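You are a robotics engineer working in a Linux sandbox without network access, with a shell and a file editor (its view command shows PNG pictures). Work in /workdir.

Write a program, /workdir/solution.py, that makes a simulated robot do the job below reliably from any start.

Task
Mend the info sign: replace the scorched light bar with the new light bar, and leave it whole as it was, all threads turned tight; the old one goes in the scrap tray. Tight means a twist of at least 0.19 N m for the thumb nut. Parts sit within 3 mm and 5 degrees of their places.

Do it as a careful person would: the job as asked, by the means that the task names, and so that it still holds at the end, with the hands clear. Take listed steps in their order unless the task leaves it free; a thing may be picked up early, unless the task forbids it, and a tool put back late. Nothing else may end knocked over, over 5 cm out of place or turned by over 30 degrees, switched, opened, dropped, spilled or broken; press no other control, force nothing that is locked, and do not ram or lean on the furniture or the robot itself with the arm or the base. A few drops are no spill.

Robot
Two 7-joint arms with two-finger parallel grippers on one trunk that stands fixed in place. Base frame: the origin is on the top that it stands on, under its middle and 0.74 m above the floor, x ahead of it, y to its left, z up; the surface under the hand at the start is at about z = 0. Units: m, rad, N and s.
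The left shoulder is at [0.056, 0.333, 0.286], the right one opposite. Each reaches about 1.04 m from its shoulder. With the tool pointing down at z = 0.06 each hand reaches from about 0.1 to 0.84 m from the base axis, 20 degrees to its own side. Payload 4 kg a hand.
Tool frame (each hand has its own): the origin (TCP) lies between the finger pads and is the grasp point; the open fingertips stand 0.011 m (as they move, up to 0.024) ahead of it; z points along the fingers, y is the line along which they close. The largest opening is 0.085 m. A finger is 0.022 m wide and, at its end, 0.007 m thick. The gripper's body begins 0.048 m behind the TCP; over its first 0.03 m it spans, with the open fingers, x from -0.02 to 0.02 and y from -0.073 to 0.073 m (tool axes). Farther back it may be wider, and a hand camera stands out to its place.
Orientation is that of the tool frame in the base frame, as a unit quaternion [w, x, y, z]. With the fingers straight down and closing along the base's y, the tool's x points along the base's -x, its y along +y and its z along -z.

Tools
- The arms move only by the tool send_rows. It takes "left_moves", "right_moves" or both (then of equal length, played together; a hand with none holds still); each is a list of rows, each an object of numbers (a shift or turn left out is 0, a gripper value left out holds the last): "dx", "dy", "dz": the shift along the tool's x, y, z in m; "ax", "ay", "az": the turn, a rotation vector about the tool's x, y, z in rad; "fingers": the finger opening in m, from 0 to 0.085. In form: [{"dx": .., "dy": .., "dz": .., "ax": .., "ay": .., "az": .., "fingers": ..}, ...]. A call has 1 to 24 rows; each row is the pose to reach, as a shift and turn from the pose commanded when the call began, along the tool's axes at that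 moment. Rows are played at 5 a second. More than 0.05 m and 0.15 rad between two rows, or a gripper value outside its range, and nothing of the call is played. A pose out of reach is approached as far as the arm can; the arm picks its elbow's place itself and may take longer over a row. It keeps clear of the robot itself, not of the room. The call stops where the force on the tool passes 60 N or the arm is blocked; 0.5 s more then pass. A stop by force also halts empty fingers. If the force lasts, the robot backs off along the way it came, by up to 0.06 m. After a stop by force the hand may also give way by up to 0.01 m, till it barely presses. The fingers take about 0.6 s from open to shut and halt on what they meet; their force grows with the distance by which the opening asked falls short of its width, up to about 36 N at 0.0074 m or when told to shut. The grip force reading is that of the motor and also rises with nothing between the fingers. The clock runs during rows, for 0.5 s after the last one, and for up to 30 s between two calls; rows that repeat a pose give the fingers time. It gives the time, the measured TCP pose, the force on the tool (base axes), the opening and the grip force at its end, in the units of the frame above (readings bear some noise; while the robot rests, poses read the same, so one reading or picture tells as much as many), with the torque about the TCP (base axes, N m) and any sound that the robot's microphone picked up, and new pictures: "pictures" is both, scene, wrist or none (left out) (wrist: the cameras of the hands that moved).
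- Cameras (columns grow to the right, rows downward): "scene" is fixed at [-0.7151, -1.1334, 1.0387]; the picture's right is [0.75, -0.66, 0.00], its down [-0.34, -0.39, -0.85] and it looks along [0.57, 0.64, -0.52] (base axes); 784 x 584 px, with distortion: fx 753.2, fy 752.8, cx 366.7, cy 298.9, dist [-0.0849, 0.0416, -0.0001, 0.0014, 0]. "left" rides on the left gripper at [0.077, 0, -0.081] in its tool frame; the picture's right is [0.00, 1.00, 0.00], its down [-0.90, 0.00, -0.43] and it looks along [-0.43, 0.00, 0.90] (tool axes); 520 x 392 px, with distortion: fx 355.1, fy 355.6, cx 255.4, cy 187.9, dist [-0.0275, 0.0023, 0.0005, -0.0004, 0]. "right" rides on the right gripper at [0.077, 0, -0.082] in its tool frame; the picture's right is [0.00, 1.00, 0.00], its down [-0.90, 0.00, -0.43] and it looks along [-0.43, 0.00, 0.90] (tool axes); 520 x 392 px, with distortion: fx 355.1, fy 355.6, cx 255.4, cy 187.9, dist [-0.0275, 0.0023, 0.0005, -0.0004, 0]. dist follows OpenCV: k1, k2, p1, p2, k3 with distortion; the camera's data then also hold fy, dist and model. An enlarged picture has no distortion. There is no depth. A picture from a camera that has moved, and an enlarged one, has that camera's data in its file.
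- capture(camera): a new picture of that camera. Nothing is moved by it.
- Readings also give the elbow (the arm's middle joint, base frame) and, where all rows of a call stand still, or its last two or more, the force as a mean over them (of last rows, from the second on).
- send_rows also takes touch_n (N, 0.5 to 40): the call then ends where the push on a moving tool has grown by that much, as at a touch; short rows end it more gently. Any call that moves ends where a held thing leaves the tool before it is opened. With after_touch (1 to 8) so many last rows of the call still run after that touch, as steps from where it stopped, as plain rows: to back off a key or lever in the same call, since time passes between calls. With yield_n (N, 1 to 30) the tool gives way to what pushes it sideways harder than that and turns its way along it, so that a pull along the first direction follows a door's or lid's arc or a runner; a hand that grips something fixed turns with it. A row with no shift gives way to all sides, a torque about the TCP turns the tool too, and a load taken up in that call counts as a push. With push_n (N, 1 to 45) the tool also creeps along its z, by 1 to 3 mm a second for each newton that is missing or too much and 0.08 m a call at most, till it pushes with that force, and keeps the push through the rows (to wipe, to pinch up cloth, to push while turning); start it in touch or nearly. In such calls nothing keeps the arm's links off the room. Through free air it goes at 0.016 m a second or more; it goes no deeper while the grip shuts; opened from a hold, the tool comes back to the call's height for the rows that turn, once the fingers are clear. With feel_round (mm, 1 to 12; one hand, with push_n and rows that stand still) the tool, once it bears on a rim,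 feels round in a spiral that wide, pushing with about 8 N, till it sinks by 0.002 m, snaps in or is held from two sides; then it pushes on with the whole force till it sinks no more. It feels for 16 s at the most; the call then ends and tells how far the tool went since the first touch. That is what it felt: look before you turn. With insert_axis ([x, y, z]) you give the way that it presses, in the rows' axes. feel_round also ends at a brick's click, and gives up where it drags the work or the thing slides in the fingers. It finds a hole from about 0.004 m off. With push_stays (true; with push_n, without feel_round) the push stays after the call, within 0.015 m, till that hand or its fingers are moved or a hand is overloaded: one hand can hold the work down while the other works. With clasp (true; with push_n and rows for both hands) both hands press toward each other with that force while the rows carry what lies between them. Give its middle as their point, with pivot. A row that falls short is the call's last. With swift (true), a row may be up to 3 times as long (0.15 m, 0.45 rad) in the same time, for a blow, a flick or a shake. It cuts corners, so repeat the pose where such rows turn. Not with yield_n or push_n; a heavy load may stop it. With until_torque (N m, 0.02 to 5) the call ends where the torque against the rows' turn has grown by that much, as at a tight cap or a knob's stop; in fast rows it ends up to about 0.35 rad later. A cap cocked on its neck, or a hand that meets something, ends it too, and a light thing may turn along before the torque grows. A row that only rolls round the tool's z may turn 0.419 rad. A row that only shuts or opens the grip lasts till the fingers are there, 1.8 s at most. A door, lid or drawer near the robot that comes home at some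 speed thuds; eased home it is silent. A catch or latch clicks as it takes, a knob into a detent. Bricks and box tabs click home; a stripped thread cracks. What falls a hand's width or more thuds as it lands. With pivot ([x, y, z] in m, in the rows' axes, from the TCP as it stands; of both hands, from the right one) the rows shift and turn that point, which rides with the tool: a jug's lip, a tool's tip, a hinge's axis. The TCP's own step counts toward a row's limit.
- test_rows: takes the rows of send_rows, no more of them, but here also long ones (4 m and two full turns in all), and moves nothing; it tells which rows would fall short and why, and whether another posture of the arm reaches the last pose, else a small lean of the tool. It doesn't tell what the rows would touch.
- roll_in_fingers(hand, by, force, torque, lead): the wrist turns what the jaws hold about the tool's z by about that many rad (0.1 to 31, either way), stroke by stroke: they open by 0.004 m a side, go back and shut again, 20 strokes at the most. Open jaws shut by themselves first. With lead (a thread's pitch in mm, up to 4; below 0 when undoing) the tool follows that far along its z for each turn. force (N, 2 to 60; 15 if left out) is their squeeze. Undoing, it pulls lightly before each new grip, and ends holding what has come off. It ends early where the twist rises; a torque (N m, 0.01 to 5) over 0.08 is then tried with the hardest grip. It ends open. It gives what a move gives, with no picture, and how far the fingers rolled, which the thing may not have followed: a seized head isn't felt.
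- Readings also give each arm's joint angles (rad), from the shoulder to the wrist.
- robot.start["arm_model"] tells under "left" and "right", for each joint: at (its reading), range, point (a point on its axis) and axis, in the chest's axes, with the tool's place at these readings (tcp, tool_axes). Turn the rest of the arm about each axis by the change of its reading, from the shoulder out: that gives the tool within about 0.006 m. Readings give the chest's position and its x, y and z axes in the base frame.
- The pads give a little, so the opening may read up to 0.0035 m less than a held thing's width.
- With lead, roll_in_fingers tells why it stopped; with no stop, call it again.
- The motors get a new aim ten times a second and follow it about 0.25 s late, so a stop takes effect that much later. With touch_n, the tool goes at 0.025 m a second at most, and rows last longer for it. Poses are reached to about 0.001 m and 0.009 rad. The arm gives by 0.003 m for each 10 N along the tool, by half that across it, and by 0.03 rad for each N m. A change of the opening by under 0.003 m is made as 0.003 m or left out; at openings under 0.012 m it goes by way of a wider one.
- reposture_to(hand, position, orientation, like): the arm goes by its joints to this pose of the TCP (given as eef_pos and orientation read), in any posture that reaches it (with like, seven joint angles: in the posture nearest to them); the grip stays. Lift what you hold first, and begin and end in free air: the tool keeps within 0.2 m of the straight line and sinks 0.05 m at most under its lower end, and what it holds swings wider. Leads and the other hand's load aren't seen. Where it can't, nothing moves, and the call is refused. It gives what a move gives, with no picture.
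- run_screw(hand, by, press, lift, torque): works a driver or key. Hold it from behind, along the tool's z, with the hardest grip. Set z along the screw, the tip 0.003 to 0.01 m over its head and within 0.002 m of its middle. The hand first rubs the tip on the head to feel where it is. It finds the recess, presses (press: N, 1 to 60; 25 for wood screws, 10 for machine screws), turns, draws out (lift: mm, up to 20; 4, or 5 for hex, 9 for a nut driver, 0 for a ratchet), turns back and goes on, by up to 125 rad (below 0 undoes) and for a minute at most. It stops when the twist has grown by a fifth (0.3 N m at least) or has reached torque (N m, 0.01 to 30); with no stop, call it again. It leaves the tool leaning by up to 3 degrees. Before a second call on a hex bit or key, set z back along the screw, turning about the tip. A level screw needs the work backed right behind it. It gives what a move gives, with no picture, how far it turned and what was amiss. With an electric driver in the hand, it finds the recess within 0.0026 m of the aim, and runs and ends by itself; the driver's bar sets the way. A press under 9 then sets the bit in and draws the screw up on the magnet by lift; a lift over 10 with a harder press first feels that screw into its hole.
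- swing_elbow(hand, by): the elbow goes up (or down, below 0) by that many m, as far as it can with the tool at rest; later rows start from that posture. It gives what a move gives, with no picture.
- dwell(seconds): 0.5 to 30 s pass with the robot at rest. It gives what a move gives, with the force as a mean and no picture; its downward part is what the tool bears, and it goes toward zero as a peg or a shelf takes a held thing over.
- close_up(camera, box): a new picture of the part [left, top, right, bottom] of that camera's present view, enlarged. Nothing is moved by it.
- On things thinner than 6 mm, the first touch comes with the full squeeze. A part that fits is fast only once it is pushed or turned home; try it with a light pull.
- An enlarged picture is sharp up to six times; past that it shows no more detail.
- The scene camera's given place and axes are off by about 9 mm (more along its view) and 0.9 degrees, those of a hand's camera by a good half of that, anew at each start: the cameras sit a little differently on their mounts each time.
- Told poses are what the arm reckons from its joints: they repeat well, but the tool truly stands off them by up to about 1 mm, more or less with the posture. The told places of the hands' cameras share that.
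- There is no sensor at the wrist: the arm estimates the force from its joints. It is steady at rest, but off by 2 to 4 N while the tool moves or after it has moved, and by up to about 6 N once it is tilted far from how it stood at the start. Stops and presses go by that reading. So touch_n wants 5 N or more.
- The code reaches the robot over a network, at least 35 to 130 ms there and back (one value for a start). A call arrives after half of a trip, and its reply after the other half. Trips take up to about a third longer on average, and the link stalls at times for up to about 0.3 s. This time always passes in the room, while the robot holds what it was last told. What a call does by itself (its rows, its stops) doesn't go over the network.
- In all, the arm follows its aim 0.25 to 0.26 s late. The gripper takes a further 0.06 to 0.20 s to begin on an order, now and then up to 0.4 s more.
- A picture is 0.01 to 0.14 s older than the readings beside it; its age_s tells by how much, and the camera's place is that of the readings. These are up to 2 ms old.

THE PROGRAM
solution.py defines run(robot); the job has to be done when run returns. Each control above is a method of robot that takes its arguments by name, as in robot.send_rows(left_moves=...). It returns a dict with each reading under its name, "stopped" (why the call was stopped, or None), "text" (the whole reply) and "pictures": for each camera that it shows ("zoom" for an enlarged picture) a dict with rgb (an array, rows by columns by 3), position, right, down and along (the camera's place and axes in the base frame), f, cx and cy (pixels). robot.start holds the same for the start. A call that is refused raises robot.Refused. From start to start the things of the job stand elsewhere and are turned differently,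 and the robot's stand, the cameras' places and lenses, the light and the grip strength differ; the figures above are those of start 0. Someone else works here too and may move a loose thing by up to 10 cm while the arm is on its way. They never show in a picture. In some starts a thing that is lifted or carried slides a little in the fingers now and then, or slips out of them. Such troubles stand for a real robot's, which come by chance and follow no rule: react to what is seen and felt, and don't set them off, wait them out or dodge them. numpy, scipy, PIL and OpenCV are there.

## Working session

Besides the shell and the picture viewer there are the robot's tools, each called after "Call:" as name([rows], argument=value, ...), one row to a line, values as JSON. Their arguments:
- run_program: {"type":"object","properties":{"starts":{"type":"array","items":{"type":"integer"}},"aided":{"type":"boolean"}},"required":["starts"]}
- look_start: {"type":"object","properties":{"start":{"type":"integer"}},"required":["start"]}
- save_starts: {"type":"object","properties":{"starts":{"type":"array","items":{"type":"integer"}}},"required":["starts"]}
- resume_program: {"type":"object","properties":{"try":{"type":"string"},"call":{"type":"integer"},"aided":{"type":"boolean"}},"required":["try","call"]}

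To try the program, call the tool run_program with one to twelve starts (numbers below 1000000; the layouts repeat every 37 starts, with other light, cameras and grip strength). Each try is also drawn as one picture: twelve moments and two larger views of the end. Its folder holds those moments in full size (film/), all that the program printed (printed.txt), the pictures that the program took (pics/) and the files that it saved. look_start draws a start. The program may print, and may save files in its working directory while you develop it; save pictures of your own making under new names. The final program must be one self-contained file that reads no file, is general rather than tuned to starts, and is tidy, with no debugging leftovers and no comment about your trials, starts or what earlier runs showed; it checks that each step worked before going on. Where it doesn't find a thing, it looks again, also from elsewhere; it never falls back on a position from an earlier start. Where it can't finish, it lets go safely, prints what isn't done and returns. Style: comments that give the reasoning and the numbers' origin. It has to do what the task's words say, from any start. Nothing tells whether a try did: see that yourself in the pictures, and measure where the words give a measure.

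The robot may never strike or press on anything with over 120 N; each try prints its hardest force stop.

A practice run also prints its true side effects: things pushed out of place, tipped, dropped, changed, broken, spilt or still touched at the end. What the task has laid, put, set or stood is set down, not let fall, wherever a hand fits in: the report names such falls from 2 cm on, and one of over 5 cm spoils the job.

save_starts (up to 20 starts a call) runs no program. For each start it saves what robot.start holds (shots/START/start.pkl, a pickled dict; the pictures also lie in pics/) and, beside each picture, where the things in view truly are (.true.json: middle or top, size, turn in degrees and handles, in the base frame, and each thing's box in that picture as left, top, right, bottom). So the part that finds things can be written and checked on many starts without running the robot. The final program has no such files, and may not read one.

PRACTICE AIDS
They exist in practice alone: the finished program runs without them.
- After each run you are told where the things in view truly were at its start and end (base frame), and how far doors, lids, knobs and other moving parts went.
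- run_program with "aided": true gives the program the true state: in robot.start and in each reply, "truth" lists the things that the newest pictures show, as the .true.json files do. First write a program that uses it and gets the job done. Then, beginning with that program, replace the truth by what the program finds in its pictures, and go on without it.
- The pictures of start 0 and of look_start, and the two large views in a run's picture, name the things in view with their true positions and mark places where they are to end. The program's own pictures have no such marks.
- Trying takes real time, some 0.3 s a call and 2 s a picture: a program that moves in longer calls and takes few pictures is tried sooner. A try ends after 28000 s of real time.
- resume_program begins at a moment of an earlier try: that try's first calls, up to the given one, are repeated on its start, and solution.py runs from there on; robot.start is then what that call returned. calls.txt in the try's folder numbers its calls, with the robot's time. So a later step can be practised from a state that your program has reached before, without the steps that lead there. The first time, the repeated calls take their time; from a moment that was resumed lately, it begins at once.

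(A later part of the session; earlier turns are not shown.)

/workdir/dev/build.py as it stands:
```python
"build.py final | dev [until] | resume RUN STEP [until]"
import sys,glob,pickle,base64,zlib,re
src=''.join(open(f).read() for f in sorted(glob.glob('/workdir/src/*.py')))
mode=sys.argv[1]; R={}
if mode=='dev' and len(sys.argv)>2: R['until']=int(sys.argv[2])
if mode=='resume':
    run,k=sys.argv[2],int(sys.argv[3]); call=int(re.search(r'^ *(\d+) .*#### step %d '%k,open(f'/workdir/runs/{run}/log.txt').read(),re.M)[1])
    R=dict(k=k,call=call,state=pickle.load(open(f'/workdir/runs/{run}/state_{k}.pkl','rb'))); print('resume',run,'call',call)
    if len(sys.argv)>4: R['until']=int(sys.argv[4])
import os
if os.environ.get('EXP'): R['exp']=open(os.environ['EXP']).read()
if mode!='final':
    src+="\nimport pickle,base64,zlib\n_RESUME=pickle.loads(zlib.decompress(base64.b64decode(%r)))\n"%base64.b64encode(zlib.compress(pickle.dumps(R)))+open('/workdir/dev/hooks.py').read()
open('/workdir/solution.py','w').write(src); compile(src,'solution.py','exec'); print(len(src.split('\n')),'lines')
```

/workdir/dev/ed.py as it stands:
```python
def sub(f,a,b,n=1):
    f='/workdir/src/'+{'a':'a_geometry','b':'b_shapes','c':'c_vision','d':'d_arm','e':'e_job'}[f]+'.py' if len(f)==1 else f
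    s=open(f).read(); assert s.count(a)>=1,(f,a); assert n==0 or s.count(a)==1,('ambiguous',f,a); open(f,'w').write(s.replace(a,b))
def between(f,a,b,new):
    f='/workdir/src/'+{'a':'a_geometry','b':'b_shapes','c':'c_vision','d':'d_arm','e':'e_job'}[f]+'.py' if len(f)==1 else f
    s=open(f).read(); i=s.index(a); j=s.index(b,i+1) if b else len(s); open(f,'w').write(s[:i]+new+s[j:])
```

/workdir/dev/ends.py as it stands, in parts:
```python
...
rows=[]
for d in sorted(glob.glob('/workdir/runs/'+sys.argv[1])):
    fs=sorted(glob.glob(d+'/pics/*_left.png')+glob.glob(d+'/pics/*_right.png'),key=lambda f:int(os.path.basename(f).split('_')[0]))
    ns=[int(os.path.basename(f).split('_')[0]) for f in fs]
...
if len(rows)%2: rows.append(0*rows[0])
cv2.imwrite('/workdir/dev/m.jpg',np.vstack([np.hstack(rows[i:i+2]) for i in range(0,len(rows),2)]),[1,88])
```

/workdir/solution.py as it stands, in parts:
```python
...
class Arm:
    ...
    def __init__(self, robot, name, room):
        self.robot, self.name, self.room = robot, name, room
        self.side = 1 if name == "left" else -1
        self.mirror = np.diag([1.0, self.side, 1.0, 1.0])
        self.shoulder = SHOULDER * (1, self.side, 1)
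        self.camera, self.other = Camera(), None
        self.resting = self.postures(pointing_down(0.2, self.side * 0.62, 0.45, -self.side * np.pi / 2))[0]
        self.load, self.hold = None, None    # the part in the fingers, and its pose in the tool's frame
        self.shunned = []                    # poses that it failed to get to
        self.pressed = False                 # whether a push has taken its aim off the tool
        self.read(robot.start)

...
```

Call:
run_program(starts=[116,117], aided=true)

```text
start 116: the program ran to its end; ended at 350 s after 133 calls; force stops 0; side effects: none; picture: runs/059_start116/film.png
truly, at the start (base frame, m): sign housing middle [0.305, 0.221, 0.027], turned -34.0 degrees; new light bar middle [0.113, -0.143, 0.008], turned 148.0 degrees; sign face middle [0.305, 0.221, 0.047], turned -34.0 degrees; sign frame middle [0.305, 0.221, 0.047], turned -34.0 degrees; thumb nut middle [0.185, 0.303, 0.053], turned -34.0 degrees; thumb nut middle [0.425, 0.14, 0.053], turned -34.0 degrees; scrap top [0.394, -0.181, 0.004], turned -172.0 degrees; repair leaflet middle [0.684, 0.028, 0.133], turned -101.0 degrees; scrap tray middle [0.394, -0.181, 0.014], turned -172.0 degrees
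truly, at the end (base frame, m): sign housing middle [0.326, 0.222, 0.027], turned -34.0 degrees; new light bar middle [0.113, -0.143, 0.008], turned 148.0 degrees; sign face middle [0.327, 0.222, 0.047], turned -34.0 degrees; sign frame middle [0.326, 0.222, 0.047], turned -34.0 degrees; thumb nut middle [0.206, 0.303, 0.053], turned -34.0 degrees; thumb nut middle [0.44, 0.01, 0.008], turned 0.0 degrees; scrap top [0.394, -0.181, 0.004], turned -172.0 degrees; scrap tray middle [0.394, -0.181, 0.014], turned -172.0 degrees; repair leaflet middle [0.684, 0.028, 0.133], turned -101.0 degrees
The sign is mended.

start 117: the program ran to its end; ended at 323 s after 124 calls; force stops 0; side effects: none; picture: runs/059_start117/film.png
truly, at the start (base frame, m): sign housing middle [0.245, -0.045, 0.027], turned -27.0 degrees; new light bar middle [0.333, -0.324, 0.008], turned 9.0 degrees; sign face middle [0.245, -0.045, 0.047], turned -27.0 degrees; sign frame middle [0.245, -0.045, 0.047], turned -27.0 degrees; thumb nut middle [0.116, 0.02, 0.053], turned -27.0 degrees; thumb nut middle [0.375, -0.11, 0.053], turned -27.0 degrees; scrap top [0.232, -0.548, 0.004], turned -13.0 degrees; repair leaflet middle [0.569, -0.245, 0.133], turned -89.0 degrees; scrap tray middle [0.232, -0.548, 0.014], turned -13.0 degrees
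truly, at the end (base frame, m): sign housing middle [0.26, -0.03, 0.027], turned -27.0 degrees; new light bar middle [0.333, -0.324, 0.008], turned 9.0 degrees; sign face middle [0.261, -0.03, 0.047], turned -27.0 degrees; sign frame middle [0.26, -0.03, 0.047], turned -27.0 degrees; thumb nut middle [0.13, 0.036, 0.053], turned -27.0 degrees; thumb nut middle [0.3, -0.252, 0.008], turned -4.0 degrees; scrap top [0.232, -0.548, 0.004], turned -13.0 degrees; repair leaflet middle [0.569, -0.245, 0.133], turned -89.0 degrees; scrap tray middle [0.232, -0.548, 0.014], turned -13.0 degrees
The sign is mended.
```

```bash
cd /workdir; for r in 116 117; do echo "=== $r"; awk '/#### step 2 /,/#### step 3 /' runs/059_start$r/log.txt | sed -e 's/ q \[[^]]*\]//' | cut -c1-200 | tail -16; done; sed -n 95,400p solution.py >/dev/null; cat src/c_vision.py
```

```text
=== 116
  78  216.6     R send 1x{'fingers': 0.034}  -> (297.2 208.2 103.5 | 0.10 -0.05 -124.82) F [-0.8 -0.8  2. ] Tz 0.0 w 0.0335  
  79  218.7     R send 1x{'dx': -0.0012, 'dy': -0.0009, 'dz': 0.0369, 'ax': 0.001, 'ay': 0.0002, 'az': -0.0075} {'touch_n': 8} -> (295.7 207.4 65.6 | 0.10 -0.05 -124.31) F [0.5 0.3 0.7] Tz 0.25 w 0.03
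  80  219.9     R send 1x{'fingers': 0.0}  -> (295.7 207.4 65.8 | 0.10 -0.05 -124.31) F [1.2 0.7 0.8] Tz 0.22 w 0.0221  
  81  222.3     R send 9x{'dx': 0.0139, 'dy': 0.02, 'dz': -0.0003}  -> (311.0 209.2 66.1 | -0.32 -0.61 -123.69) F [-10.9  -0.2   3.9] Tz 0.21 w 0.0221  
  82  223.9     R send 4x{'dx': 0.0037, 'dy': 0.0084, 'dz': -0.0001, 'ax': -0.0074, 'ay': 0.0097, 'az': 0.0107}  -> (318.4 208.6 65.9 | -0.32 -0.35 -123.90) F [-13.8   0.9   0.7] Tz 0.35 w 0.0221  
  82  223.9 == let_go right 
  83  225.7     R send 1x{'fingers': 0.034}  -> (318.4 208.5 65.8 | -0.32 -0.35 -123.90) F [-0.7  0.9  0. ] Tz 0.08 w 0.0343  
  84  226.6     R repo   -> (318.4 208.5 65.8 | -0.32 -0.35 -123.90) F [-0.7  0.9  0. ] Tz 0.08 w 0.0343  
  85  227.4     R send 1x{'dx': -0.0002, 'dy': -0.0002, 'dz': -0.035}  -> (318.2 208.2 101.6 | -0.36 -0.20 -123.90) F [1.2 0.5 0.3] Tz -0.11 w 0.0343  
  86  228.7     R send 1x{'fingers': 0.085}  -> (318.2 208.5 100.5 | -0.36 -0.20 -123.90) F [0.2 0.4 0.8] Tz -0.14 w 0.0853  
  88  229.8     R send 2x{'dx': -0.0002, 'dy': -0.0004, 'dz': -0.065}  -> (318.4 208.3 165.9 | -0.36 -0.20 -123.90) F [-0.2  2.1  0.3] Tz -0.15 w 0.0853  
  89  229.8    let_go =  
  89  229.8 measure sign (327.4 222.3 -0.3 | -0.16 0.14 -33.76) d [-0.81  0.05 -0.3  -0.16  0.14  0.68] s0.95 n607 fits 1 TRUE [326. 223.] z0 y-34.0 t0
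  89  229.8 == choose frame  
  89  229.8    choose = 1.3264 left (45.0 78.5 26.5 | 0.00 -0.00 180.00) (380.0 510.0 0.0 | 0.00 -0.00 -30.00)
  89  229.8 #### step 3 cpu 10
=== 117
  71  185.8     L send 1x{'fingers': 0.034}  -> (239.2 -56.7 103.2 | 0.28 0.23 -116.91) F [ 0.9 -0.5 -1.5] Tz -0.04 w 0.0337  
  72  187.8     L send 1x{'dx': -0.0008, 'dy': -0.0004, 'dz': 0.0352, 'ax': 0.0041, 'ay': -0.0044, 'az': -0.0046} {'touch_n': 8} -> (238.6 -57.1 67.9 | 0.10 -0.06 -116.66) F [ 0.7 -0.6 -1.9] Tz 0.01 w
  73  188.9     L send 1x{'fingers': 0.0}  -> (238.5 -57.2 68.1 | 0.20 -0.12 -116.66) F [ 1.3 -1.7 -1.2] Tz -0.04 w 0.0219  
  74  191.2     L send 9x{'dx': 0.0237, 'dy': 0.0083}  -> (254.0 -42.4 68.0 | 0.11 -0.47 -116.82) F [-5.8 -4.  -0.7] Tz -0.1 w 0.0219  
  75  192.2     L send 2x{'dx': 0.0036, 'dy': 0.0011, 'dz': -0.0001, 'ax': -0.0015, 'ay': 0.0062, 'az': -0.0027}  -> (254.4 -41.8 68.0 | 0.11 -0.47 -116.82) F [-7.4 -7.6 -0.7] Tz -0.16 w 0.0219  
  75  192.2 == let_go left 
  76  193.8     L send 1x{'fingers': 0.034}  -> (254.4 -41.7 67.9 | -0.04 -0.51 -116.82) F [ 0.8 -0.1 -1.1] Tz -0.1 w 0.0343  
  77  194.6     L repo   -> (254.4 -41.8 67.9 | -0.04 -0.51 -116.82) F [ 0.8 -0.1 -1.1] Tz -0.1 w 0.0343  
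  78  195.5     L send 1x{'dx': -0.0003, 'dz': -0.035}  -> (254.6 -41.8 103.1 | 0.11 -0.47 -116.82) F [ 2.3 -1.4 -1. ] Tz -0.08 w 0.0343  
  79  197.0     L send 1x{'fingers': 0.085}  -> (254.6 -41.8 102.9 | 0.11 -0.47 -116.82) F [ 2.2 -1.5 -0.9] Tz -0.08 w 0.0848  
  81  198.0     L send 2x{'dx': -0.0005, 'dy': 0.0001, 'dz': -0.065}  -> (254.7 -41.7 168.5 | 0.15 -0.63 -116.82) F [ 0.6 -1.5 -0.7] Tz -0.16 w 0.0848  
  82  198.0    let_go =  
  82  198.0 measure sign (260.4 -28.5 0.1 | -0.04 0.24 -26.79) d [-0.77 -0.4   0.07 -0.04  0.24 -0.18] s0.98 n521 fits 1 TRUE [260. -30.] z0 y-27.0 t0
  82  198.0 == choose frame  
  82  198.0    choose = 1.483 left (-45.0 -78.5 26.5 | 0.00 -0.00 0.00) (400.0 270.0 0.0 | 0.00 -0.00 90.00)
  82  198.0 #### step 3 cpu 10


# ---------------------------------------------------------------- seeing

class Camera:
    """What is learnt about a camera: how it truly sits on its mount, and its colour cast."""

    def __init__(self):
        self.mount = np.eye(4)
        self.gain = np.ones(3, np.float32)


def finger_reach(opening):
    """How far the fingertips stand ahead of the TCP (the linkage swings them on an arc)."""
    return np.interp(opening, (0.025, 0.05, 0.085), (0.024, 0.021, 0.011))


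class View:
    """A hand camera's picture, with where it was taken from and which pixels the fingers leave clear."""

    def __init__(self, picture, camera, tool=None, opening=0.0):
        self.camera, self.tool = camera, tool
        self.told = np.eye(4)
        self.told[:3] = np.transpose([picture[key] for key in ("right", "down", "along", "position")])
        self.focal = np.array([picture["f"], picture.get("fy", picture["f"])])
        self.centre = np.array([picture["cx"], picture["cy"]])
        self.dist = np.r_[picture.get("dist", []), np.zeros(4)][:4]
        self.rgb = np.asarray(picture["rgb"], np.float32) / 255
        self.size = np.array(self.rgb.shape[1::-1])
        self.opening = opening
        self.refresh()

    def refresh(self):
        """Works out what depends on the camera's calibration."""
        self.pose = self.told @ self.camera.mount
        red, green, blue = cv2.split(cv2.GaussianBlur(self.rgb * self.camera.gain, (0, 0), 0.7))
        # Wood has 1.38 times as much green as blue, brass far more. That channel is capped, so that
        # a nut's dark wall and bright top look alike.
        self.channels = np.array([red, green, blue, (red - blue) / (red + blue + 0.05),
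                                  (red - green) / (red + green + 0.05),
                                  np.minimum(1.5 * (green - 1.38 * blue), 0.12)])
        self.clear = np.ones(self.rgb.shape[:2], np.uint8)
        if self.tool is not None:
            self.mask_fingers()

    def mask_fingers(self):
        """Blanks the pads and their links, drawn a millimetre or two larger than they are."""
        tip, inner = finger_reach(self.opening), self.opening / 2
        pad = [(x, y, z) for x in (-0.012, 0.012) for y in (inner - 0.001, inner + 0.009)
               for z in (tip + 0.001, tip - 0.04)]
        pad += [(x, inner + 0.016, tip - 0.010) for x in (-0.012, 0.012)]
        pad += [(x, inner + 0.022, tip - 0.040) for x in (-0.014, 0.014)]
        link = [(x, y, z) for x in (-0.02, 0.02) for y, z in (
            (inner, tip - 0.036), (inner + 0.022, tip - 0.036), (0.5 * inner + 0.05, -0.045),
            (0.002, -0.055), (0.07, -0.06))]
        for corners, side in itertools.product((pad, link), (1, -1)):
            pixels = self.project(apply(self.tool, np.multiply(corners, (1, side, 1))), lens=False)
            cv2.fillConvexPoly(self.clear, cv2.convexHull(pixels.astype(np.int32)), 0)

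    def project(self, points, pose=None, lens=True):
        """The pixels of some points, with OpenCV's lens model."""
        local = apply(inverse(self.pose if pose is None else pose), points)
        flat = local[..., :2] / np.maximum(local[..., 2:], 0.005)
        if lens:
            k1, k2, p1, p2 = self.dist
            x, y = flat[..., 0], flat[..., 1]
            r2 = np.minimum(x * x + y * y, 2.0)
            flat = flat * (1 + k1 * r2 + k2 * r2 * r2)[..., None] + np.stack(
                [2 * p1 * x * y + p2 * (r2 + 2 * x * x), p1 * (r2 + 2 * y * y) + 2 * p2 * x * y], -1)
        return flat * self.focal + self.centre

    def shows(self, pixels, border=1):
        inside = np.all((pixels > border) & (pixels < self.size - 1 - border), -1)
        column, row = np.moveaxis(np.clip(pixels, 0, self.size - 1).astype(int), -1, 0)
        return inside & (self.clear[row, column] > 0)

    def sample(self, channel, pixels):
        return cv2.remap(self.channels[channel], pixels.astype(np.float32), None, cv2.INTER_LINEAR,
                         borderMode=cv2.BORDER_REPLICATE)


class Thing:
    """A shape at a pose. After a fit, `shown` is the number of its edge points in view, and
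    `support` the share of them that were found where that pose puts them.

    A true pose has a support of 0.85 or more in the open, and still 0.6 in a hand's shadow; a wrong
    one gets under 0.5 by chance. The limits on support throughout lie between these."""

    def __init__(self, shape, pose, name=""):
        self.shape, self.pose, self.name = shape, pose, name
        self.support, self.shown = 0.0, 0
        self.rest = 0.0      # the height at which it lies level; None if that isn't known
        self.lost = False    # whether it has to be searched for before its pose is trusted again

    def gaps(self, points):
        """The distance from each point to its body."""
        local = apply(inverse(self.pose), points)
        return np.min([length(local - np.clip(local, low, high)) for low, high in self.shape.boxes], 0)

    def hides(self, eye, points):
        """Which lines from the eye to the points pass through its body."""
        back = inverse(self.pose)
        start = apply(back, eye)
        ray = apply(back, points) - start
        shrunk = self.shape.boxes + np.array([[0.4 * MM], [-0.4 * MM]])
        ends = (shrunk - start)[:, :, None] / np.where(abs(ray) < 1e-9, 1e-9, ray)
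        enter, leave = ends.min(1).max(-1), ends.max(1).min(-1)
        return np.any((enter < leave) & (enter < 1) & (leave > 0), 0)


def hidden(view, points, things):
    """Which points lie behind any of the things."""
    behind = np.zeros(len(points), bool)
    for thing in things:
        behind |= thing.hides(view.pose[:3, 3], points)
    return behind


def visible_edges(view, thing, others):
    """A thing's outline in a view: points in its own frame, their pixels, the outward normals in
    the picture, channels and signs."""
    points, ways, kinds = thing.shape.seen_from(apply(inverse(thing.pose), view.pose[:3, 3]))
    world = apply(thing.pose, points)
    pixels = view.project(world)
    keep = view.shows(pixels, 3) & ~hidden(view, world, [thing, *others])
    ahead = view.project(apply(thing.pose, points + MM * ways))[keep] - pixels[keep]
    normals = np.c_[-ahead[:, 1], ahead[:, 0]] / length(ahead)[:, None]
    return points[keep], pixels[keep], normals, kinds[keep, 0].astype(int), kinds[keep, 1]


def find_edges(view, pixels, normals, channels, signs, reach):
    """How far out along each normal the strongest edge of the right sign lies (pixels), and its
    steepness (change per pixel)."""
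    steps = np.arange(-reach - 1.5, reach + 1.6, 0.5)
    line = pixels[:, None] + normals[:, None] * steps[:, None]
    values = np.zeros(line.shape[:2], np.float32)
    for channel in np.unique(channels):
        values[channels == channel] = view.sample(channel, line[channels == channel])
    slope = (values[:, :-4] + values[:, 1:-3] - values[:, 3:-1] - values[:, 4:]) * signs[:, None] / 3
    slope *= view.shows(line[:, :-4]) & view.shows(line[:, 4:])
    steps = steps[2:-2]
    peak = (slope[:, 1:-1] >= slope[:, :-2]) & (slope[:, 1:-1] > slope[:, 2:])
    best = np.argmax(peak * slope[:, 1:-1] * (1 - 0.5 * (steps[1:-1] / reach) ** 2), 1)
    rows = np.arange(len(best))
    before, top, after = (slope[rows, best + k] for k in range(3))
    between = 0.25 * (before - after) / np.minimum(before - 2 * top + after, -1e-6)
    bloom = 0.17 * signs * (channels <= BLUE)    # blur moves an edge towards its dark side
    return steps[best + 1] + np.clip(between, -0.25, 0.25) - bloom, top * peak[rows, best]


FAINT = 0.012       # the least steepness that counts as an edge: about three times the grain's
# How far a thing may be from where it was thought to be, along and round its x, y and z: one that
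# lies level, one that was measured a moment ago, and one that may lie anyhow.
LYING = np.array([50 * MM, 50 * MM, 1 * MM, 0.2 * DEG, 0.2 * DEG, 30 * DEG])
STEADY = np.array([1.5 * MM, 1.5 * MM, 1 * MM, 0.2 * DEG, 0.2 * DEG, 0.2 * DEG])
LOOSE = np.array([50 * MM, 50 * MM, 20 * MM, 10 * DEG, 10 * DEG, 30 * DEG])
MOUNT = np.array([5 * MM] * 3 + [0.6 * DEG] * 3)    # the stated error of a hand camera's place


def fit(thing, views, spread=LYING, reach=12, others=(), calibrate=False):
    """Moves a thing until its edges lie on those in the views (robust Gauss-Newton, with the search
    narrowing from `reach` pixels). `spread` is how far it may plausibly be from its present pose,
    in its own axes. With `calibrate`, the mount of the views' camera is solved for as well."""
    start, camera = thing.pose, views[0].camera if calibrate else None
    spread = np.r_[spread * thing.shape.freedom, MOUNT if calibrate else []]
    state = np.zeros(len(spread))
    if calibrate:
        state[6:] = step_between(np.eye(4), camera.mount)

    def project(view, points, state):
        pose = view.told @ motion(state[6:9], state[9:]) if calibrate else view.pose
        return view.project(apply(start @ motion(state[:3], state[3:6]), points), pose)

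    finest = 2 * thing.shape.slack
    for reach in [*np.geomspace(reach, finest, 2 + int(2 * np.log2(reach / finest))), finest]:
        slopes, misses, trusts = [np.zeros((0, len(state)))], [[]], [[]]
        for view in views:
            points, pixels, normals, channels, signs = visible_edges(view, thing, others)
            if len(points):
                miss, steepness = find_edges(view, pixels, normals, channels, signs, round(reach))
                slopes.append(np.transpose([
                    np.sum((project(view, points, state + nudge) - pixels) * normals, 1) / 1e-5
                    for nudge in 1e-5 * np.eye(len(state))]))
                misses.append(miss)
                trusts.append((steepness > FAINT) * np.minimum(steepness / (4 * FAINT), 1))
        slopes, misses, trusts = np.vstack(slopes), np.hstack(misses), np.hstack(trusts)
        change = np.zeros(len(state))
        for scale in np.geomspace(reach, max(reach / 6, 0.4), 6):
            # Neighbouring points share their errors, so each counts as good to 1 pixel only.
            weights = trusts / (1 + ((misses - slopes @ change) / scale) ** 2) ** 2
            change = np.linalg.solve(slopes.T * weights @ slopes + np.diag(spread ** -2.0),
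                                     slopes.T * weights @ misses - state / spread ** 2)
        state += change
        thing.pose = start @ motion(state[:3], state[3:6])
        if calibrate:
            camera.mount = motion(state[6:9], state[9:])
            for view in views:
                view.pose = view.told @ camera.mount
    thing.shown = len(misses)
    thing.support = np.sum((trusts > 0) & (abs(misses - slopes @ change) < 0.6 * finest)) / max(thing.shown, 1)
    return thing


class Plan:
    """A map of part of the bench seen from straight above; rows run along y, columns along x."""

    def __init__(self, low, high, cell):
        self.low, self.high, self.cell = np.array(low, float), high, cell
        self.xy = np.stack(np.meshgrid(*[np.arange(a, b, cell) for a, b in zip(low, high)]), -1)

    @classmethod
    def round(cls, point, reach):
        return cls(point[:2] - reach, point[:2] + reach, 0.002)

    def points(self, height=0.0):
        return np.dstack([self.xy, np.full(self.xy.shape[:2], height)])

    def pixels(self, view, height):
        return view.project(self.points(height))

    def at(self, layer, points):
        """A layer's values under some points; nothing is known beyond the map."""
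        cells = np.round((np.asarray(points)[..., :2] - self.low) / self.cell).astype(int)
        within = np.clip(cells, 0, np.array(layer.shape[::-1]) - 1)
        return layer[within[..., 1], within[..., 0]] * np.all(cells == within, -1)

    def slopes(self, views, channel, height, others):
        """The direction of edges at that height, averaged over the views: what lies at another
        height shifts from view to view and fades."""
        total, count = np.zeros(self.xy.shape), 0
        for view in views:
            pixels = self.pixels(view, height)
            shown = view.shows(pixels)
            shown[shown] = ~hidden(view, self.points(height)[shown], others)
            shown = cv2.erode(shown.astype(np.uint8), np.ones((5, 5)))[..., None]
            picture = cv2.GaussianBlur(view.sample(channel, pixels), (0, 0), 1.0)
            slope = np.dstack(np.gradient(picture)[::-1])
            total = total + shown * slope / (length(slope)[..., None] + 1.5 * FAINT)
            count = count + shown
        return cv2.GaussianBlur((total / np.maximum(count, 1)).astype(np.float32), (0, 0), 0.8)


def search(shape, views, plan, height=0.0, others=(), most=4):
    """The level poses on a plan at which a shape's outline best agrees with the edges in the views,
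    best first."""
    edges = shape.edges
    layers = np.c_[edges[:, 6], np.round(edges[:, 5] / 0.03)]
    groups = [edges[np.all(layers == layer, 1)] for layer in np.unique(layers, axis=0)]
    fields = [plan.slopes(views, int(group[0, 6]), height + group[:, 4:6].mean(), others) for group in groups]
    half = int(length(edges[:, :2]).max() / plan.cell) + 2
    fields = [np.pad(field, ((half, half), (half, half), (0, 0))) for field in fields]
    yaws = np.linspace(0, shape.turn, int(shape.turn * half / 2.5) + 1, endpoint=False)
    best, best_yaw = np.full(plan.xy.shape[:2], -1.0), np.zeros(plan.xy.shape[:2])
    for yaw in yaws:
        rotation, score = level(0, 0, 0, yaw)[:2, :2].T, 0
        for group, field in zip(groups, fields):
            columns, rows = np.round(group[:, :2] @ rotation / plan.cell).astype(int).T + half
            pattern = np.zeros((2 * half + 1, 2 * half + 1, 2), np.float32)
            np.add.at(pattern, (rows, columns), -group[:, 7:] * group[:, 2:4] @ rotation / len(edges))
            score = score + cv2.matchTemplate(field, pattern, cv2.TM_CCORR)
        best_yaw[score > best] = yaw
        best = np.maximum(best, score)
    poses = []
    for _ in range(most):
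        peak = np.unravel_index(np.argmax(best), best.shape)
        poses.append(level(*plan.xy[peak], height, best_yaw[peak]))
        covered = abs(apply(inverse(poses[-1]), plan.points())[..., :2]) < abs(edges[:, :2]).max(0) + plan.cell
        best[covered.all(-1)] = -1
    return poses


def balance_colours(camera, views):
    """Most of what a hand sees is the wooden bench; the colour cast is undone by giving that wood
    the colour it has in neutral light."""
    colours = np.vstack([view.rgb[view.clear > 0][::7] for view in views])
    warm = colours[colours[:, 0] > 1.2 * colours[:, 2]]
    camera.gain = (np.array([0.60, 0.51, 0.37]) / np.median(warm, 0)).astype(np.float32)
    for view in views:
        view.refresh()


def bare_bench(views, plan):
    """Where most of the views that show a spot show wood: the hue that the colours were balanced
    to, and no coarser pattern than its grain."""
    votes = np.zeros(plan.xy.shape[:2])
    for view in views:
        pixels = plan.pixels(view, 0.0)
        red, warmth, redness = (view.sample(channel, pixels) for channel in (RED, WARMTH, REDNESS))
        grain = np.sqrt(np.maximum(cv2.blur(red * red, (5, 5)) - cv2.blur(red, (5, 5)) ** 2, 0)) / (red + 0.05)
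        wood = (abs(warmth - 0.23) < 0.1) & (abs(redness - 0.078) < 0.035) & (red > 0.25) & (grain < 0.1)
        votes += view.shows(pixels) * np.where(wood, 1.01, -1)
    return votes > 0
```

```bash
cd /workdir; python - <<'EOF'
import sys; sys.path.insert(0,'dev')
from ed import *
sub('d','# whether a push has taken its aim off the tool','# whether a push or drag has taken its aim off the tool')
EOF
python dev/build.py final; cp solution.py dev/final_060.py; awk 'length>115' solution.py | wc -l
```

```text
1885 lines
0
```

Call:
run_program(starts=[151,155,158,160,162,163,165,166,167,168,169,170], aided=false)

```text
start 151: the program ran to its end; ended at 997 s after 471 calls; force stops 0; side effects: none; picture: runs/060_start151/film.png
truly, at the start (base frame, m): sign housing middle [0.337, 0.112, 0.027], turned -97.0 degrees; new light bar middle [0.171, -0.212, 0.008], turned -157.0 degrees; sign face middle [0.337, 0.112, 0.047], turned -97.0 degrees; sign frame middle [0.337, 0.112, 0.047], turned -97.0 degrees; thumb nut middle [0.353, 0.257, 0.053], turned -97.0 degrees; thumb nut middle [0.32, -0.032, 0.053], turned -97.0 degrees; scrap top [0.425, -0.32, 0.004], turned -114.0 degrees; scrap tray middle [0.425, -0.32, 0.014], turned -114.0 degrees; repair leaflet middle [0.713, 0.101, 0.133], turned -85.0 degrees
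truly, at the end (base frame, m): sign housing middle [0.337, 0.115, 0.027], turned -96.0 degrees; sign face middle [0.337, 0.115, 0.047], turned -96.0 degrees; sign frame middle [0.337, 0.114, 0.047], turned -96.0 degrees; thumb nut middle [0.353, 0.259, 0.053], turned 23.0 degrees; thumb nut middle [0.32, -0.03, 0.053], turned -100.0 degrees; scorched light bar middle [0.426, -0.319, 0.012], turned -114.0 degrees; scrap top [0.425, -0.32, 0.004], turned -114.0 degrees
A thumb nut is tight: it bore 0.67 N m.
A thumb nut is tight: it bore 0.48 N m.
The sign is mended.

start 155: the program ran to its end; ended at 1100 s after 497 calls; force stops 0; side effects: none; picture: runs/060_start155/film.png
truly, at the start (base frame, m): sign housing middle [0.301, 0.12, 0.027], turned -109.0 degrees; new light bar middle [0.113, -0.133, 0.008], turned 22.0 degrees; sign face middle [0.301, 0.12, 0.047], turned -109.0 degrees; sign frame middle [0.301, 0.12, 0.047], turned -109.0 degrees; thumb nut middle [0.347, 0.258, 0.053], turned -109.0 degrees; thumb nut middle [0.254, -0.017, 0.053], turned -109.0 degrees; scrap top [0.363, -0.222, 0.004], turned -23.0 degrees; repair leaflet middle [0.663, -0.121, 0.133], turned -92.0 degrees; scrap tray middle [0.363, -0.222, 0.014], turned -23.0 degrees
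truly, at the end (base frame, m): sign housing middle [0.302, 0.121, 0.027], turned -109.0 degrees; sign face middle [0.302, 0.121, 0.047], turned -109.0 degrees; sign frame middle [0.301, 0.121, 0.047], turned -109.0 degrees; thumb nut middle [0.348, 0.258, 0.053], turned 56.0 degrees; thumb nut middle [0.255, -0.016, 0.053], turned -103.0 degrees; scorched light bar middle [0.363, -0.22, 0.012], turned 157.0 degrees; scrap top [0.363, -0.222, 0.004], turned -23.0 degrees
Setback: the new bar isn't where it was.
A thumb nut is tight: it bore 0.64 N m.
A thumb nut is tight: it bore 0.74 N m.
The sign is mended.

start 158: the program ran to its end; ended at 1072 s after 504 calls; force stops 0; side effects: none; picture: runs/060_start158/film.png
truly, at the start (base frame, m): sign housing middle [0.288, -0.102, 0.027], turned -51.0 degrees; new light bar middle [0.155, -0.609, 0.008], turned -70.0 degrees; sign face middle [0.288, -0.102, 0.047], turned -51.0 degrees; sign frame middle [0.288, -0.102, 0.047], turned -51.0 degrees; thumb nut middle [0.198, 0.012, 0.053], turned -51.0 degrees; thumb nut middle [0.379, -0.215, 0.053], turned -51.0 degrees; scrap top [0.386, -0.525, 0.004], turned 108.0 degrees; scrap tray middle [0.386, -0.525, 0.014], turned 108.0 degrees; repair leaflet middle [0.644, -0.242, 0.133], turned -94.0 degrees
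truly, at the end (base frame, m): sign housing middle [0.287, -0.101, 0.027], turned -51.0 degrees; sign face middle [0.288, -0.101, 0.047], turned -51.0 degrees; sign frame middle [0.287, -0.102, 0.047], turned -51.0 degrees; thumb nut middle [0.197, 0.012, 0.053], turned 70.0 degrees; thumb nut middle [0.378, -0.215, 0.053], turned 77.0 degrees; scorched light bar middle [0.386, -0.525, 0.012], turned -72.0 degrees; scrap top [0.386, -0.525, 0.004], turned 108.0 degrees
Setback: the frame slipped out of the fingers.
Setback: the frame slipped out of the fingers.
Setback: the scorched bar slipped out of the fingers.
A thumb nut is tight: it bore 0.59 N m.
A thumb nut is tight: it bore 0.49 N m.
The sign is mended.

start 160: the program ran to its end; ended at 1056 s after 514 calls; force stops 0; side effects: none; picture: runs/060_start160/film.png
truly, at the start (base frame, m): sign housing middle [0.334, -0.128, 0.027], turned -34.0 degrees; new light bar middle [0.176, -0.511, 0.008], turned -108.0 degrees; sign face middle [0.334, -0.128, 0.047], turned -34.0 degrees; sign frame middle [0.334, -0.128, 0.047], turned -34.0 degrees; thumb nut middle [0.213, -0.047, 0.053], turned -34.0 degrees; thumb nut middle [0.454, -0.208, 0.053], turned -34.0 degrees; scrap top [0.435, -0.475, 0.004], turned 94.0 degrees; scrap tray middle [0.435, -0.475, 0.014], turned 94.0 degrees; repair leaflet middle [0.696, -0.123, 0.133], turned -85.0 degrees
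truly, at the end (base frame, m): sign housing middle [0.335, -0.127, 0.027], turned -34.0 degrees; sign face middle [0.335, -0.127, 0.047], turned -34.0 degrees; sign frame middle [0.336, -0.127, 0.047], turned -34.0 degrees; thumb nut middle [0.215, -0.046, 0.053], turned 118.0 degrees; thumb nut middle [0.455, -0.208, 0.053], turned 66.0 degrees; scorched light bar middle [0.435, -0.475, 0.012], turned -86.0 degrees; scrap top [0.435, -0.475, 0.004], turned 94.0 degrees
Setback: the frame slipped out of the fingers.
A thumb nut is tight: it bore 0.48 N m.
A thumb nut is tight: it bore 0.59 N m.
The sign is mended.

start 162: the program ran to its end; ended at 1121 s after 523 calls; force stops 0; side effects: none; picture: runs/060_start162/film.png
truly, at the start (base frame, m): sign housing middle [0.432, -0.092, 0.027], turned -82.0 degrees; new light bar middle [0.219, -0.164, 0.008], turned -49.0 degrees; sign face middle [0.432, -0.092, 0.047], turned -82.0 degrees; sign frame middle [0.432, -0.092, 0.047], turned -82.0 degrees; thumb nut middle [0.412, 0.051, 0.053], turned -82.0 degrees; thumb nut middle [0.452, -0.236, 0.053], turned -82.0 degrees; scrap top [0.274, -0.45, 0.004], turned 100.0 degrees; repair leaflet middle [0.696, -0.012, 0.133], turned -97.0 degrees; scrap tray middle [0.274, -0.45, 0.014], turned 100.0 degrees
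truly, at the end (base frame, m): sign housing middle [0.431, -0.092, 0.027], turned -82.0 degrees; sign face middle [0.431, -0.092, 0.047], turned -81.0 degrees; sign frame middle [0.431, -0.092, 0.047], turned -82.0 degrees; thumb nut middle [0.41, 0.051, 0.053], turned 175.0 degrees; thumb nut middle [0.452, -0.235, 0.053], turned 89.0 degrees; scorched light bar middle [0.275, -0.449, 0.012], turned -79.0 degrees; scrap top [0.274, -0.45, 0.004], turned 100.0 degrees
Setback: the sign isn't where it was.
Setback: the thumb nut slipped out of the fingers.
A thumb nut is tight: it bore 0.52 N m.
A thumb nut is tight: it bore 0.44 N m.
The sign is mended.

start 163: the program ran to its end; ended at 936 s after 460 calls; force stops 0; side effects: none; picture: runs/060_start163/film.png
truly, at the start (base frame, m): sign housing middle [0.257, -0.05, 0.027], turned -121.0 degrees; new light bar middle [0.147, -0.626, 0.008], turned -47.0 degrees; sign face middle [0.257, -0.05, 0.047], turned -121.0 degrees; sign frame middle [0.257, -0.05, 0.047], turned -121.0 degrees; thumb nut middle [0.331, 0.075, 0.053], turned -121.0 degrees; thumb nut middle [0.183, -0.175, 0.053], turned -121.0 degrees; scrap top [0.267, -0.346, 0.004], turned -177.0 degrees; repair leaflet middle [0.57, -0.174, 0.133], turned -78.0 degrees; scrap tray middle [0.267, -0.346, 0.014], turned -177.0 degrees
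truly, at the end (base frame, m): sign housing middle [0.257, -0.047, 0.027], turned -120.0 degrees; sign face middle [0.257, -0.047, 0.047], turned -120.0 degrees; sign frame middle [0.257, -0.046, 0.047], turned -120.0 degrees; thumb nut middle [0.33, 0.078, 0.053], turned -88.0 degrees; thumb nut middle [0.184, -0.172, 0.053], turned -44.0 degrees; scorched light bar middle [0.267, -0.345, 0.012], turned -177.0 degrees; scrap top [0.267, -0.346, 0.004], turned -177.0 degrees
A thumb nut is tight: it bore 0.66 N m.
A thumb nut is tight: it bore 0.54 N m.
The sign is mended.

start 165: the program ran to its end; ended at 1170 s after 558 calls; force stops 0; side effects: none; picture: runs/060_start165/film.png
truly, at the start (base frame, m): sign housing middle [0.281, -0.065, 0.027], turned -37.0 degrees; new light bar middle [0.233, -0.369, 0.008], turned 138.0 degrees; sign face middle [0.281, -0.065, 0.047], turned -37.0 degrees; sign frame middle [0.281, -0.065, 0.047], turned -37.0 degrees; thumb nut middle [0.165, 0.022, 0.053], turned -37.0 degrees; thumb nut middle [0.397, -0.151, 0.053], turned -37.0 degrees; scrap top [0.426, -0.378, 0.004], turned -85.0 degrees; scrap tray middle [0.426, -0.378, 0.014], turned -85.0 degrees; repair leaflet middle [0.632, -0.078, 0.133], turned -93.0 degrees
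truly, at the end (base frame, m): sign housing middle [0.281, -0.066, 0.027], turned -37.0 degrees; sign face middle [0.281, -0.066, 0.047], turned -37.0 degrees; sign frame middle [0.281, -0.067, 0.047], turned -37.0 degrees; thumb nut middle [0.165, 0.021, 0.053], turned 16.0 degrees; thumb nut middle [0.397, -0.152, 0.053], turned 84.0 degrees; scorched light bar middle [0.426, -0.379, 0.012], turned -85.0 degrees; scrap top [0.426, -0.378, 0.004], turned -85.0 degrees
Setback: the new bar isn't where it was.
Setback: the sign isn't where it was.
Setback: the light bar doesn't sit in its seat.
A thumb nut is tight: it bore 0.44 N m.
A thumb nut is tight: it bore 0.44 N m.
The sign is mended.

start 166: the program ran to its end; ended at 925 s after 469 calls; force stops 0; side effects: none; picture: runs/060_start166/film.png
truly, at the start (base frame, m): sign housing middle [0.245, -0.098, 0.027], turned -107.0 degrees; new light bar middle [0.31, -0.34, 0.008], turned -165.0 degrees; sign face middle [0.245, -0.098, 0.047], turned -107.0 degrees; sign frame middle [0.245, -0.098, 0.047], turned -107.0 degrees; thumb nut middle [0.287, 0.041, 0.053], turned -107.0 degrees; thumb nut middle [0.203, -0.237, 0.053], turned -107.0 degrees; scrap top [0.313, -0.479, 0.004], turned -10.0 degrees; repair leaflet middle [0.607, -0.233, 0.133], turned -83.0 degrees; scrap tray middle [0.313, -0.479, 0.014], turned -10.0 degrees
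truly, at the end (base frame, m): sign housing middle [0.246, -0.096, 0.027], turned -107.0 degrees; sign face middle [0.246, -0.096, 0.047], turned -107.0 degrees; sign frame middle [0.246, -0.096, 0.047], turned -107.0 degrees; thumb nut middle [0.288, 0.043, 0.053], turned -94.0 degrees; thumb nut middle [0.204, -0.235, 0.053], turned -158.0 degrees; scorched light bar middle [0.313, -0.479, 0.012], turned 170.0 degrees; scrap top [0.313, -0.479, 0.004], turned -10.0 degrees
A thumb nut is tight: it bore 0.58 N m.
A thumb nut is tight: it bore 0.56 N m.
The sign is mended.

start 167: the program ran to its end; ended at 978 s after 454 calls; force stops 0; side effects: none; picture: runs/060_start167/film.png
truly, at the start (base frame, m): sign housing middle [0.339, 0.005, 0.027], turned -107.0 degrees; new light bar middle [0.235, -0.307, 0.008], turned -140.0 degrees; sign face middle [0.339, 0.005, 0.047], turned -107.0 degrees; sign frame middle [0.339, 0.005, 0.047], turned -107.0 degrees; thumb nut middle [0.381, 0.143, 0.053], turned -107.0 degrees; thumb nut middle [0.296, -0.134, 0.053], turned -107.0 degrees; scrap top [0.395, -0.337, 0.004], turned -86.0 degrees; repair leaflet middle [0.634, -0.112, 0.133], turned -81.0 degrees; scrap tray middle [0.395, -0.337, 0.014], turned -86.0 degrees
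truly, at the end (base frame, m): sign housing middle [0.339, 0.005, 0.027], turned -107.0 degrees; sign face middle [0.34, 0.005, 0.047], turned -107.0 degrees; sign frame middle [0.339, 0.005, 0.047], turned -107.0 degrees; thumb nut middle [0.382, 0.144, 0.053], turned -74.0 degrees; thumb nut middle [0.297, -0.133, 0.053], turned -58.0 degrees; scorched light bar middle [0.397, -0.336, 0.012], turned -86.0 degrees; scrap top [0.395, -0.337, 0.004], turned -86.0 degrees
A thumb nut is tight: it bore 0.39 N m.
A thumb nut is tight: it bore 0.55 N m.
The sign is mended.

start 168: the program ran to its end; ended at 1016 s after 466 calls; force stops 0; side effects: none; picture: runs/060_start168/film.png
truly, at the start (base frame, m): sign housing middle [0.363, 0.185, 0.027], turned -146.0 degrees; new light bar middle [0.083, -0.111, 0.008], turned -93.0 degrees; sign face middle [0.363, 0.185, 0.047], turned -146.0 degrees; sign frame middle [0.363, 0.185, 0.047], turned -146.0 degrees; thumb nut middle [0.483, 0.266, 0.053], turned -146.0 degrees; thumb nut middle [0.243, 0.105, 0.053], turned -146.0 degrees; scrap top [0.339, -0.246, 0.004], turned 98.0 degrees; repair leaflet middle [0.661, 0.078, 0.133], turned -90.0 degrees; scrap tray middle [0.339, -0.246, 0.014], turned 98.0 degrees
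truly, at the end (base frame, m): sign housing middle [0.362, 0.187, 0.027], turned -146.0 degrees; sign face middle [0.363, 0.187, 0.047], turned -146.0 degrees; sign frame middle [0.362, 0.187, 0.047], turned -146.0 degrees; thumb nut middle [0.482, 0.269, 0.053], turned -50.0 degrees; thumb nut middle [0.242, 0.105, 0.053], turned 29.0 degrees; scorched light bar middle [0.339, -0.246, 0.012], turned 98.0 degrees; scrap top [0.339, -0.246, 0.004], turned 98.0 degrees
A thumb nut is tight: it bore 0.71 N m.
A thumb nut is tight: it bore 0.65 N m.
The sign is mended.

start 169: the program ran to its end; ended at 1029 s after 482 calls; force stops 0; side effects: none; picture: runs/060_start169/film.png
truly, at the start (base frame, m): sign housing middle [0.335, -0.208, 0.027], turned -66.0 degrees; new light bar middle [0.188, -0.578, 0.008], turned 9.0 degrees; sign face middle [0.335, -0.208, 0.047], turned -66.0 degrees; sign frame middle [0.335, -0.208, 0.047], turned -66.0 degrees; thumb nut middle [0.276, -0.075, 0.053], turned -66.0 degrees; thumb nut middle [0.394, -0.341, 0.053], turned -66.0 degrees; scrap top [0.417, -0.565, 0.004], turned -103.0 degrees; repair leaflet middle [0.659, -0.171, 0.133], turned -101.0 degrees; scrap tray middle [0.417, -0.565, 0.014], turned -103.0 degrees
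truly, at the end (base frame, m): sign housing middle [0.335, -0.209, 0.027], turned -67.0 degrees; sign face middle [0.336, -0.209, 0.047], turned -67.0 degrees; sign frame middle [0.335, -0.209, 0.047], turned -66.0 degrees; thumb nut middle [0.277, -0.076, 0.053], turned 75.0 degrees; thumb nut middle [0.393, -0.342, 0.053], turned 143.0 degrees; scorched light bar middle [0.417, -0.565, 0.012], turned -103.0 degrees; scrap top [0.417, -0.565, 0.004], turned -103.0 degrees
A thumb nut is tight: it bore 0.48 N m.
A thumb nut is tight: it bore 0.64 N m.
The sign is mended.

start 170: the program ran to its end; ended at 968 s after 448 calls; force stops 0; side effects: none; picture: runs/060_start170/film.png
truly, at the start (base frame, m): sign housing middle [0.268, -0.048, 0.027], turned -138.0 degrees; new light bar middle [0.17, -0.583, 0.008], turned -74.0 degrees; sign face middle [0.268, -0.048, 0.047], turned -138.0 degrees; sign frame middle [0.268, -0.048, 0.047], turned -138.0 degrees; thumb nut middle [0.376, 0.05, 0.053], turned -138.0 degrees; thumb nut middle [0.161, -0.145, 0.053], turned -138.0 degrees; scrap top [0.399, -0.496, 0.004], turned -90.0 degrees; scrap tray middle [0.399, -0.496, 0.014], turned -90.0 degrees; repair leaflet middle [0.602, -0.211, 0.133], turned -100.0 degrees
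truly, at the end (base frame, m): sign housing middle [0.269, -0.049, 0.027], turned -138.0 degrees; sign face middle [0.27, -0.049, 0.047], turned -138.0 degrees; sign frame middle [0.27, -0.05, 0.047], turned -138.0 degrees; thumb nut middle [0.376, 0.048, 0.053], turned -87.0 degrees; thumb nut middle [0.162, -0.147, 0.053], turned 149.0 degrees; scorched light bar middle [0.399, -0.496, 0.012], turned 90.0 degrees; scrap top [0.399, -0.496, 0.004], turned -90.0 degrees
A thumb nut is tight: it bore 0.51 N m.
A thumb nut is tight: it bore 0.55 N m.
The sign is mended.
```

```bash
cd /workdir; cat > dev/inside.py <<'EOF'
"inside.py RUNGLOB...: per run, the last picture that shows many diodes -> dev/m.jpg"
import sys,glob,numpy as np,cv2,os
def diodes(im):
    f=im.astype(np.float32); b,g,r=cv2.split(f); y=((np.minimum(r,g)-b)/(g+1)>0.42)&(g>90)
    n,lab,st,c=cv2.connectedComponentsWithStats(y.astype(np.uint8)); k=0
    for i in range(1,n):
        x,yy,w,h,a=st[i]
        if 20<a<900 and max(w,h)<2.2*min(w,h):
            ring=f[max(yy-4,0):yy+h+4,max(x-4,0):x+w+4]; m=ring[...,0]>0.75*ring[...,1]
            k+= m.mean()>0.35 and np.median(ring[...,0][m])>120
    return k
T=[]
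for d in sorted(sum((glob.glob('/workdir/runs/'+g) for g in sys.argv[1:]),[])):
    fs=sorted(glob.glob(d+'/pics/*_left.png')+glob.glob(d+'/pics/*_right.png'),key=lambda f:int(os.path.basename(f).split('_')[0]))
    cs=[diodes(cv2.imread(f)) for f in fs]; good=[i for i,c in enumerate(cs) if c>=max(cs)-3]
    f=fs[good[-1]]; im=cv2.resize(cv2.imread(f),(312,235),interpolation=cv2.INTER_AREA)
    cv2.putText(im,'%s #%s'%(d.split('start')[-1],os.path.basename(f).split('_')[0]),(4,228),0,.55,(0,0,255),2); T.append(im)
while len(T)%6: T.append(0*T[0])
cv2.imwrite('/workdir/dev/m.jpg',np.vstack([np.hstack(T[i:i+6]) for i in range(0,len(T),6)]),[1,88])
EOF
python dev/inside.py '057_*' '060_*'
```

```text
(no output)
```

View /workdir/dev/m.jpg

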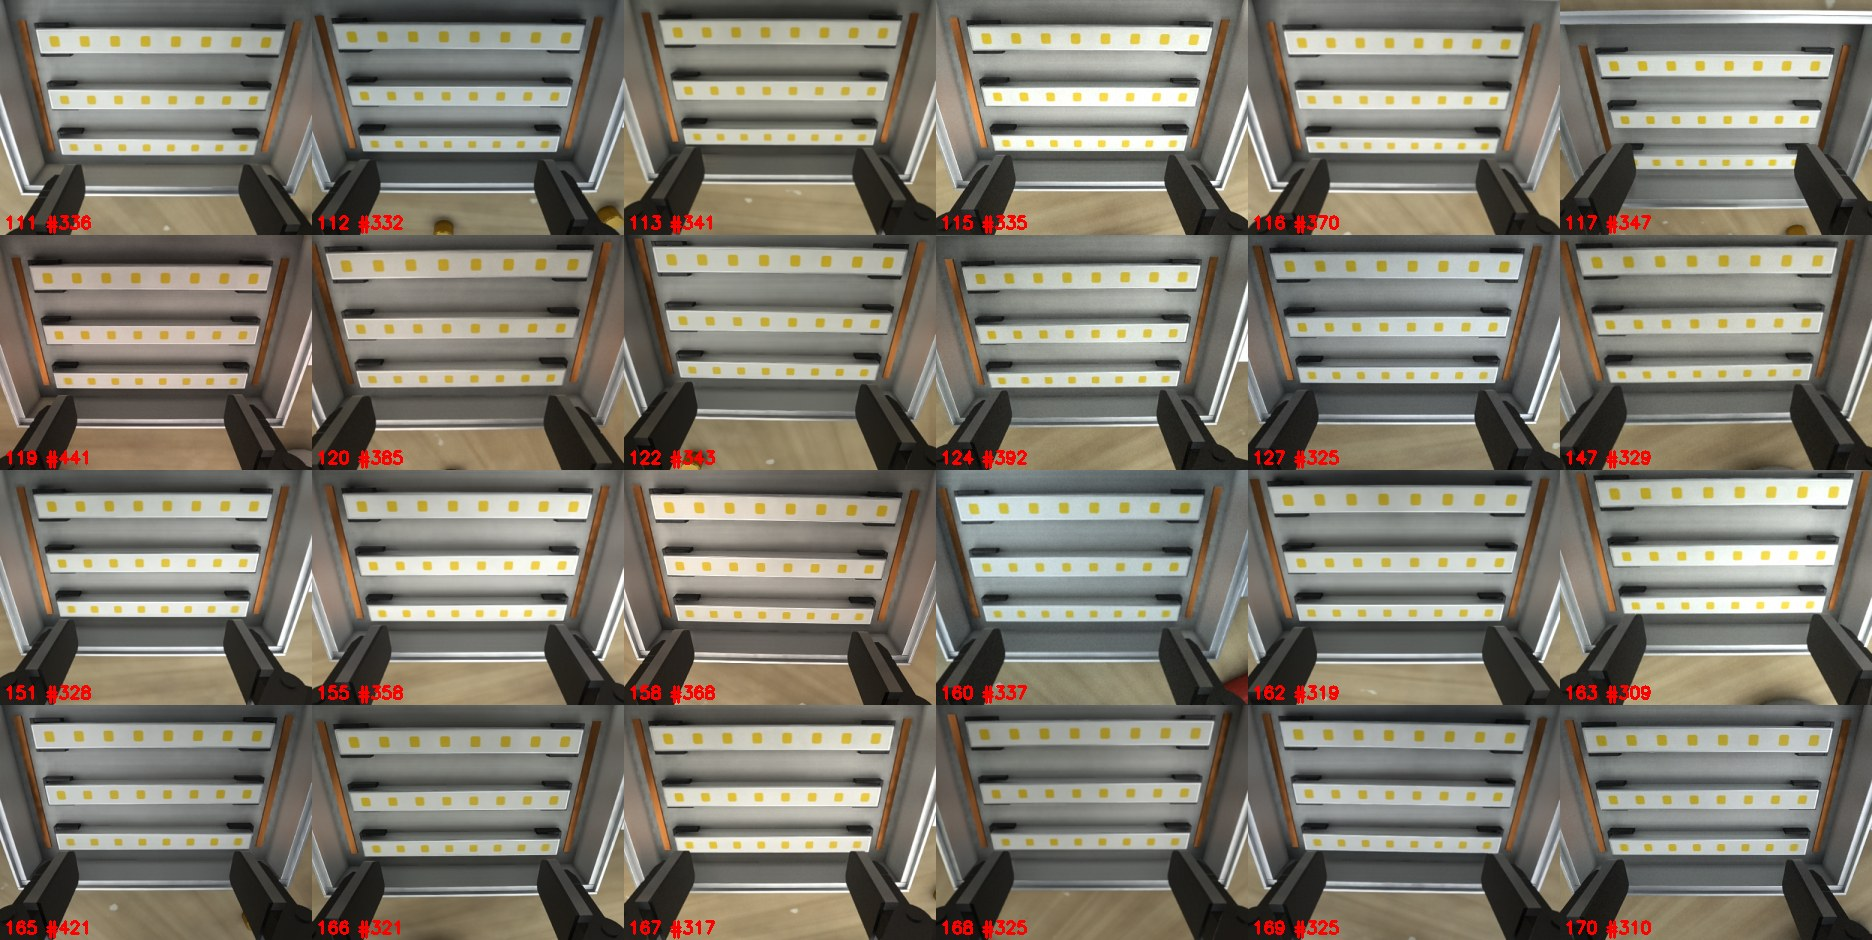

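```bash
cd /workdir; python dev/build.py dev 13
```

```text
2021 lines
```

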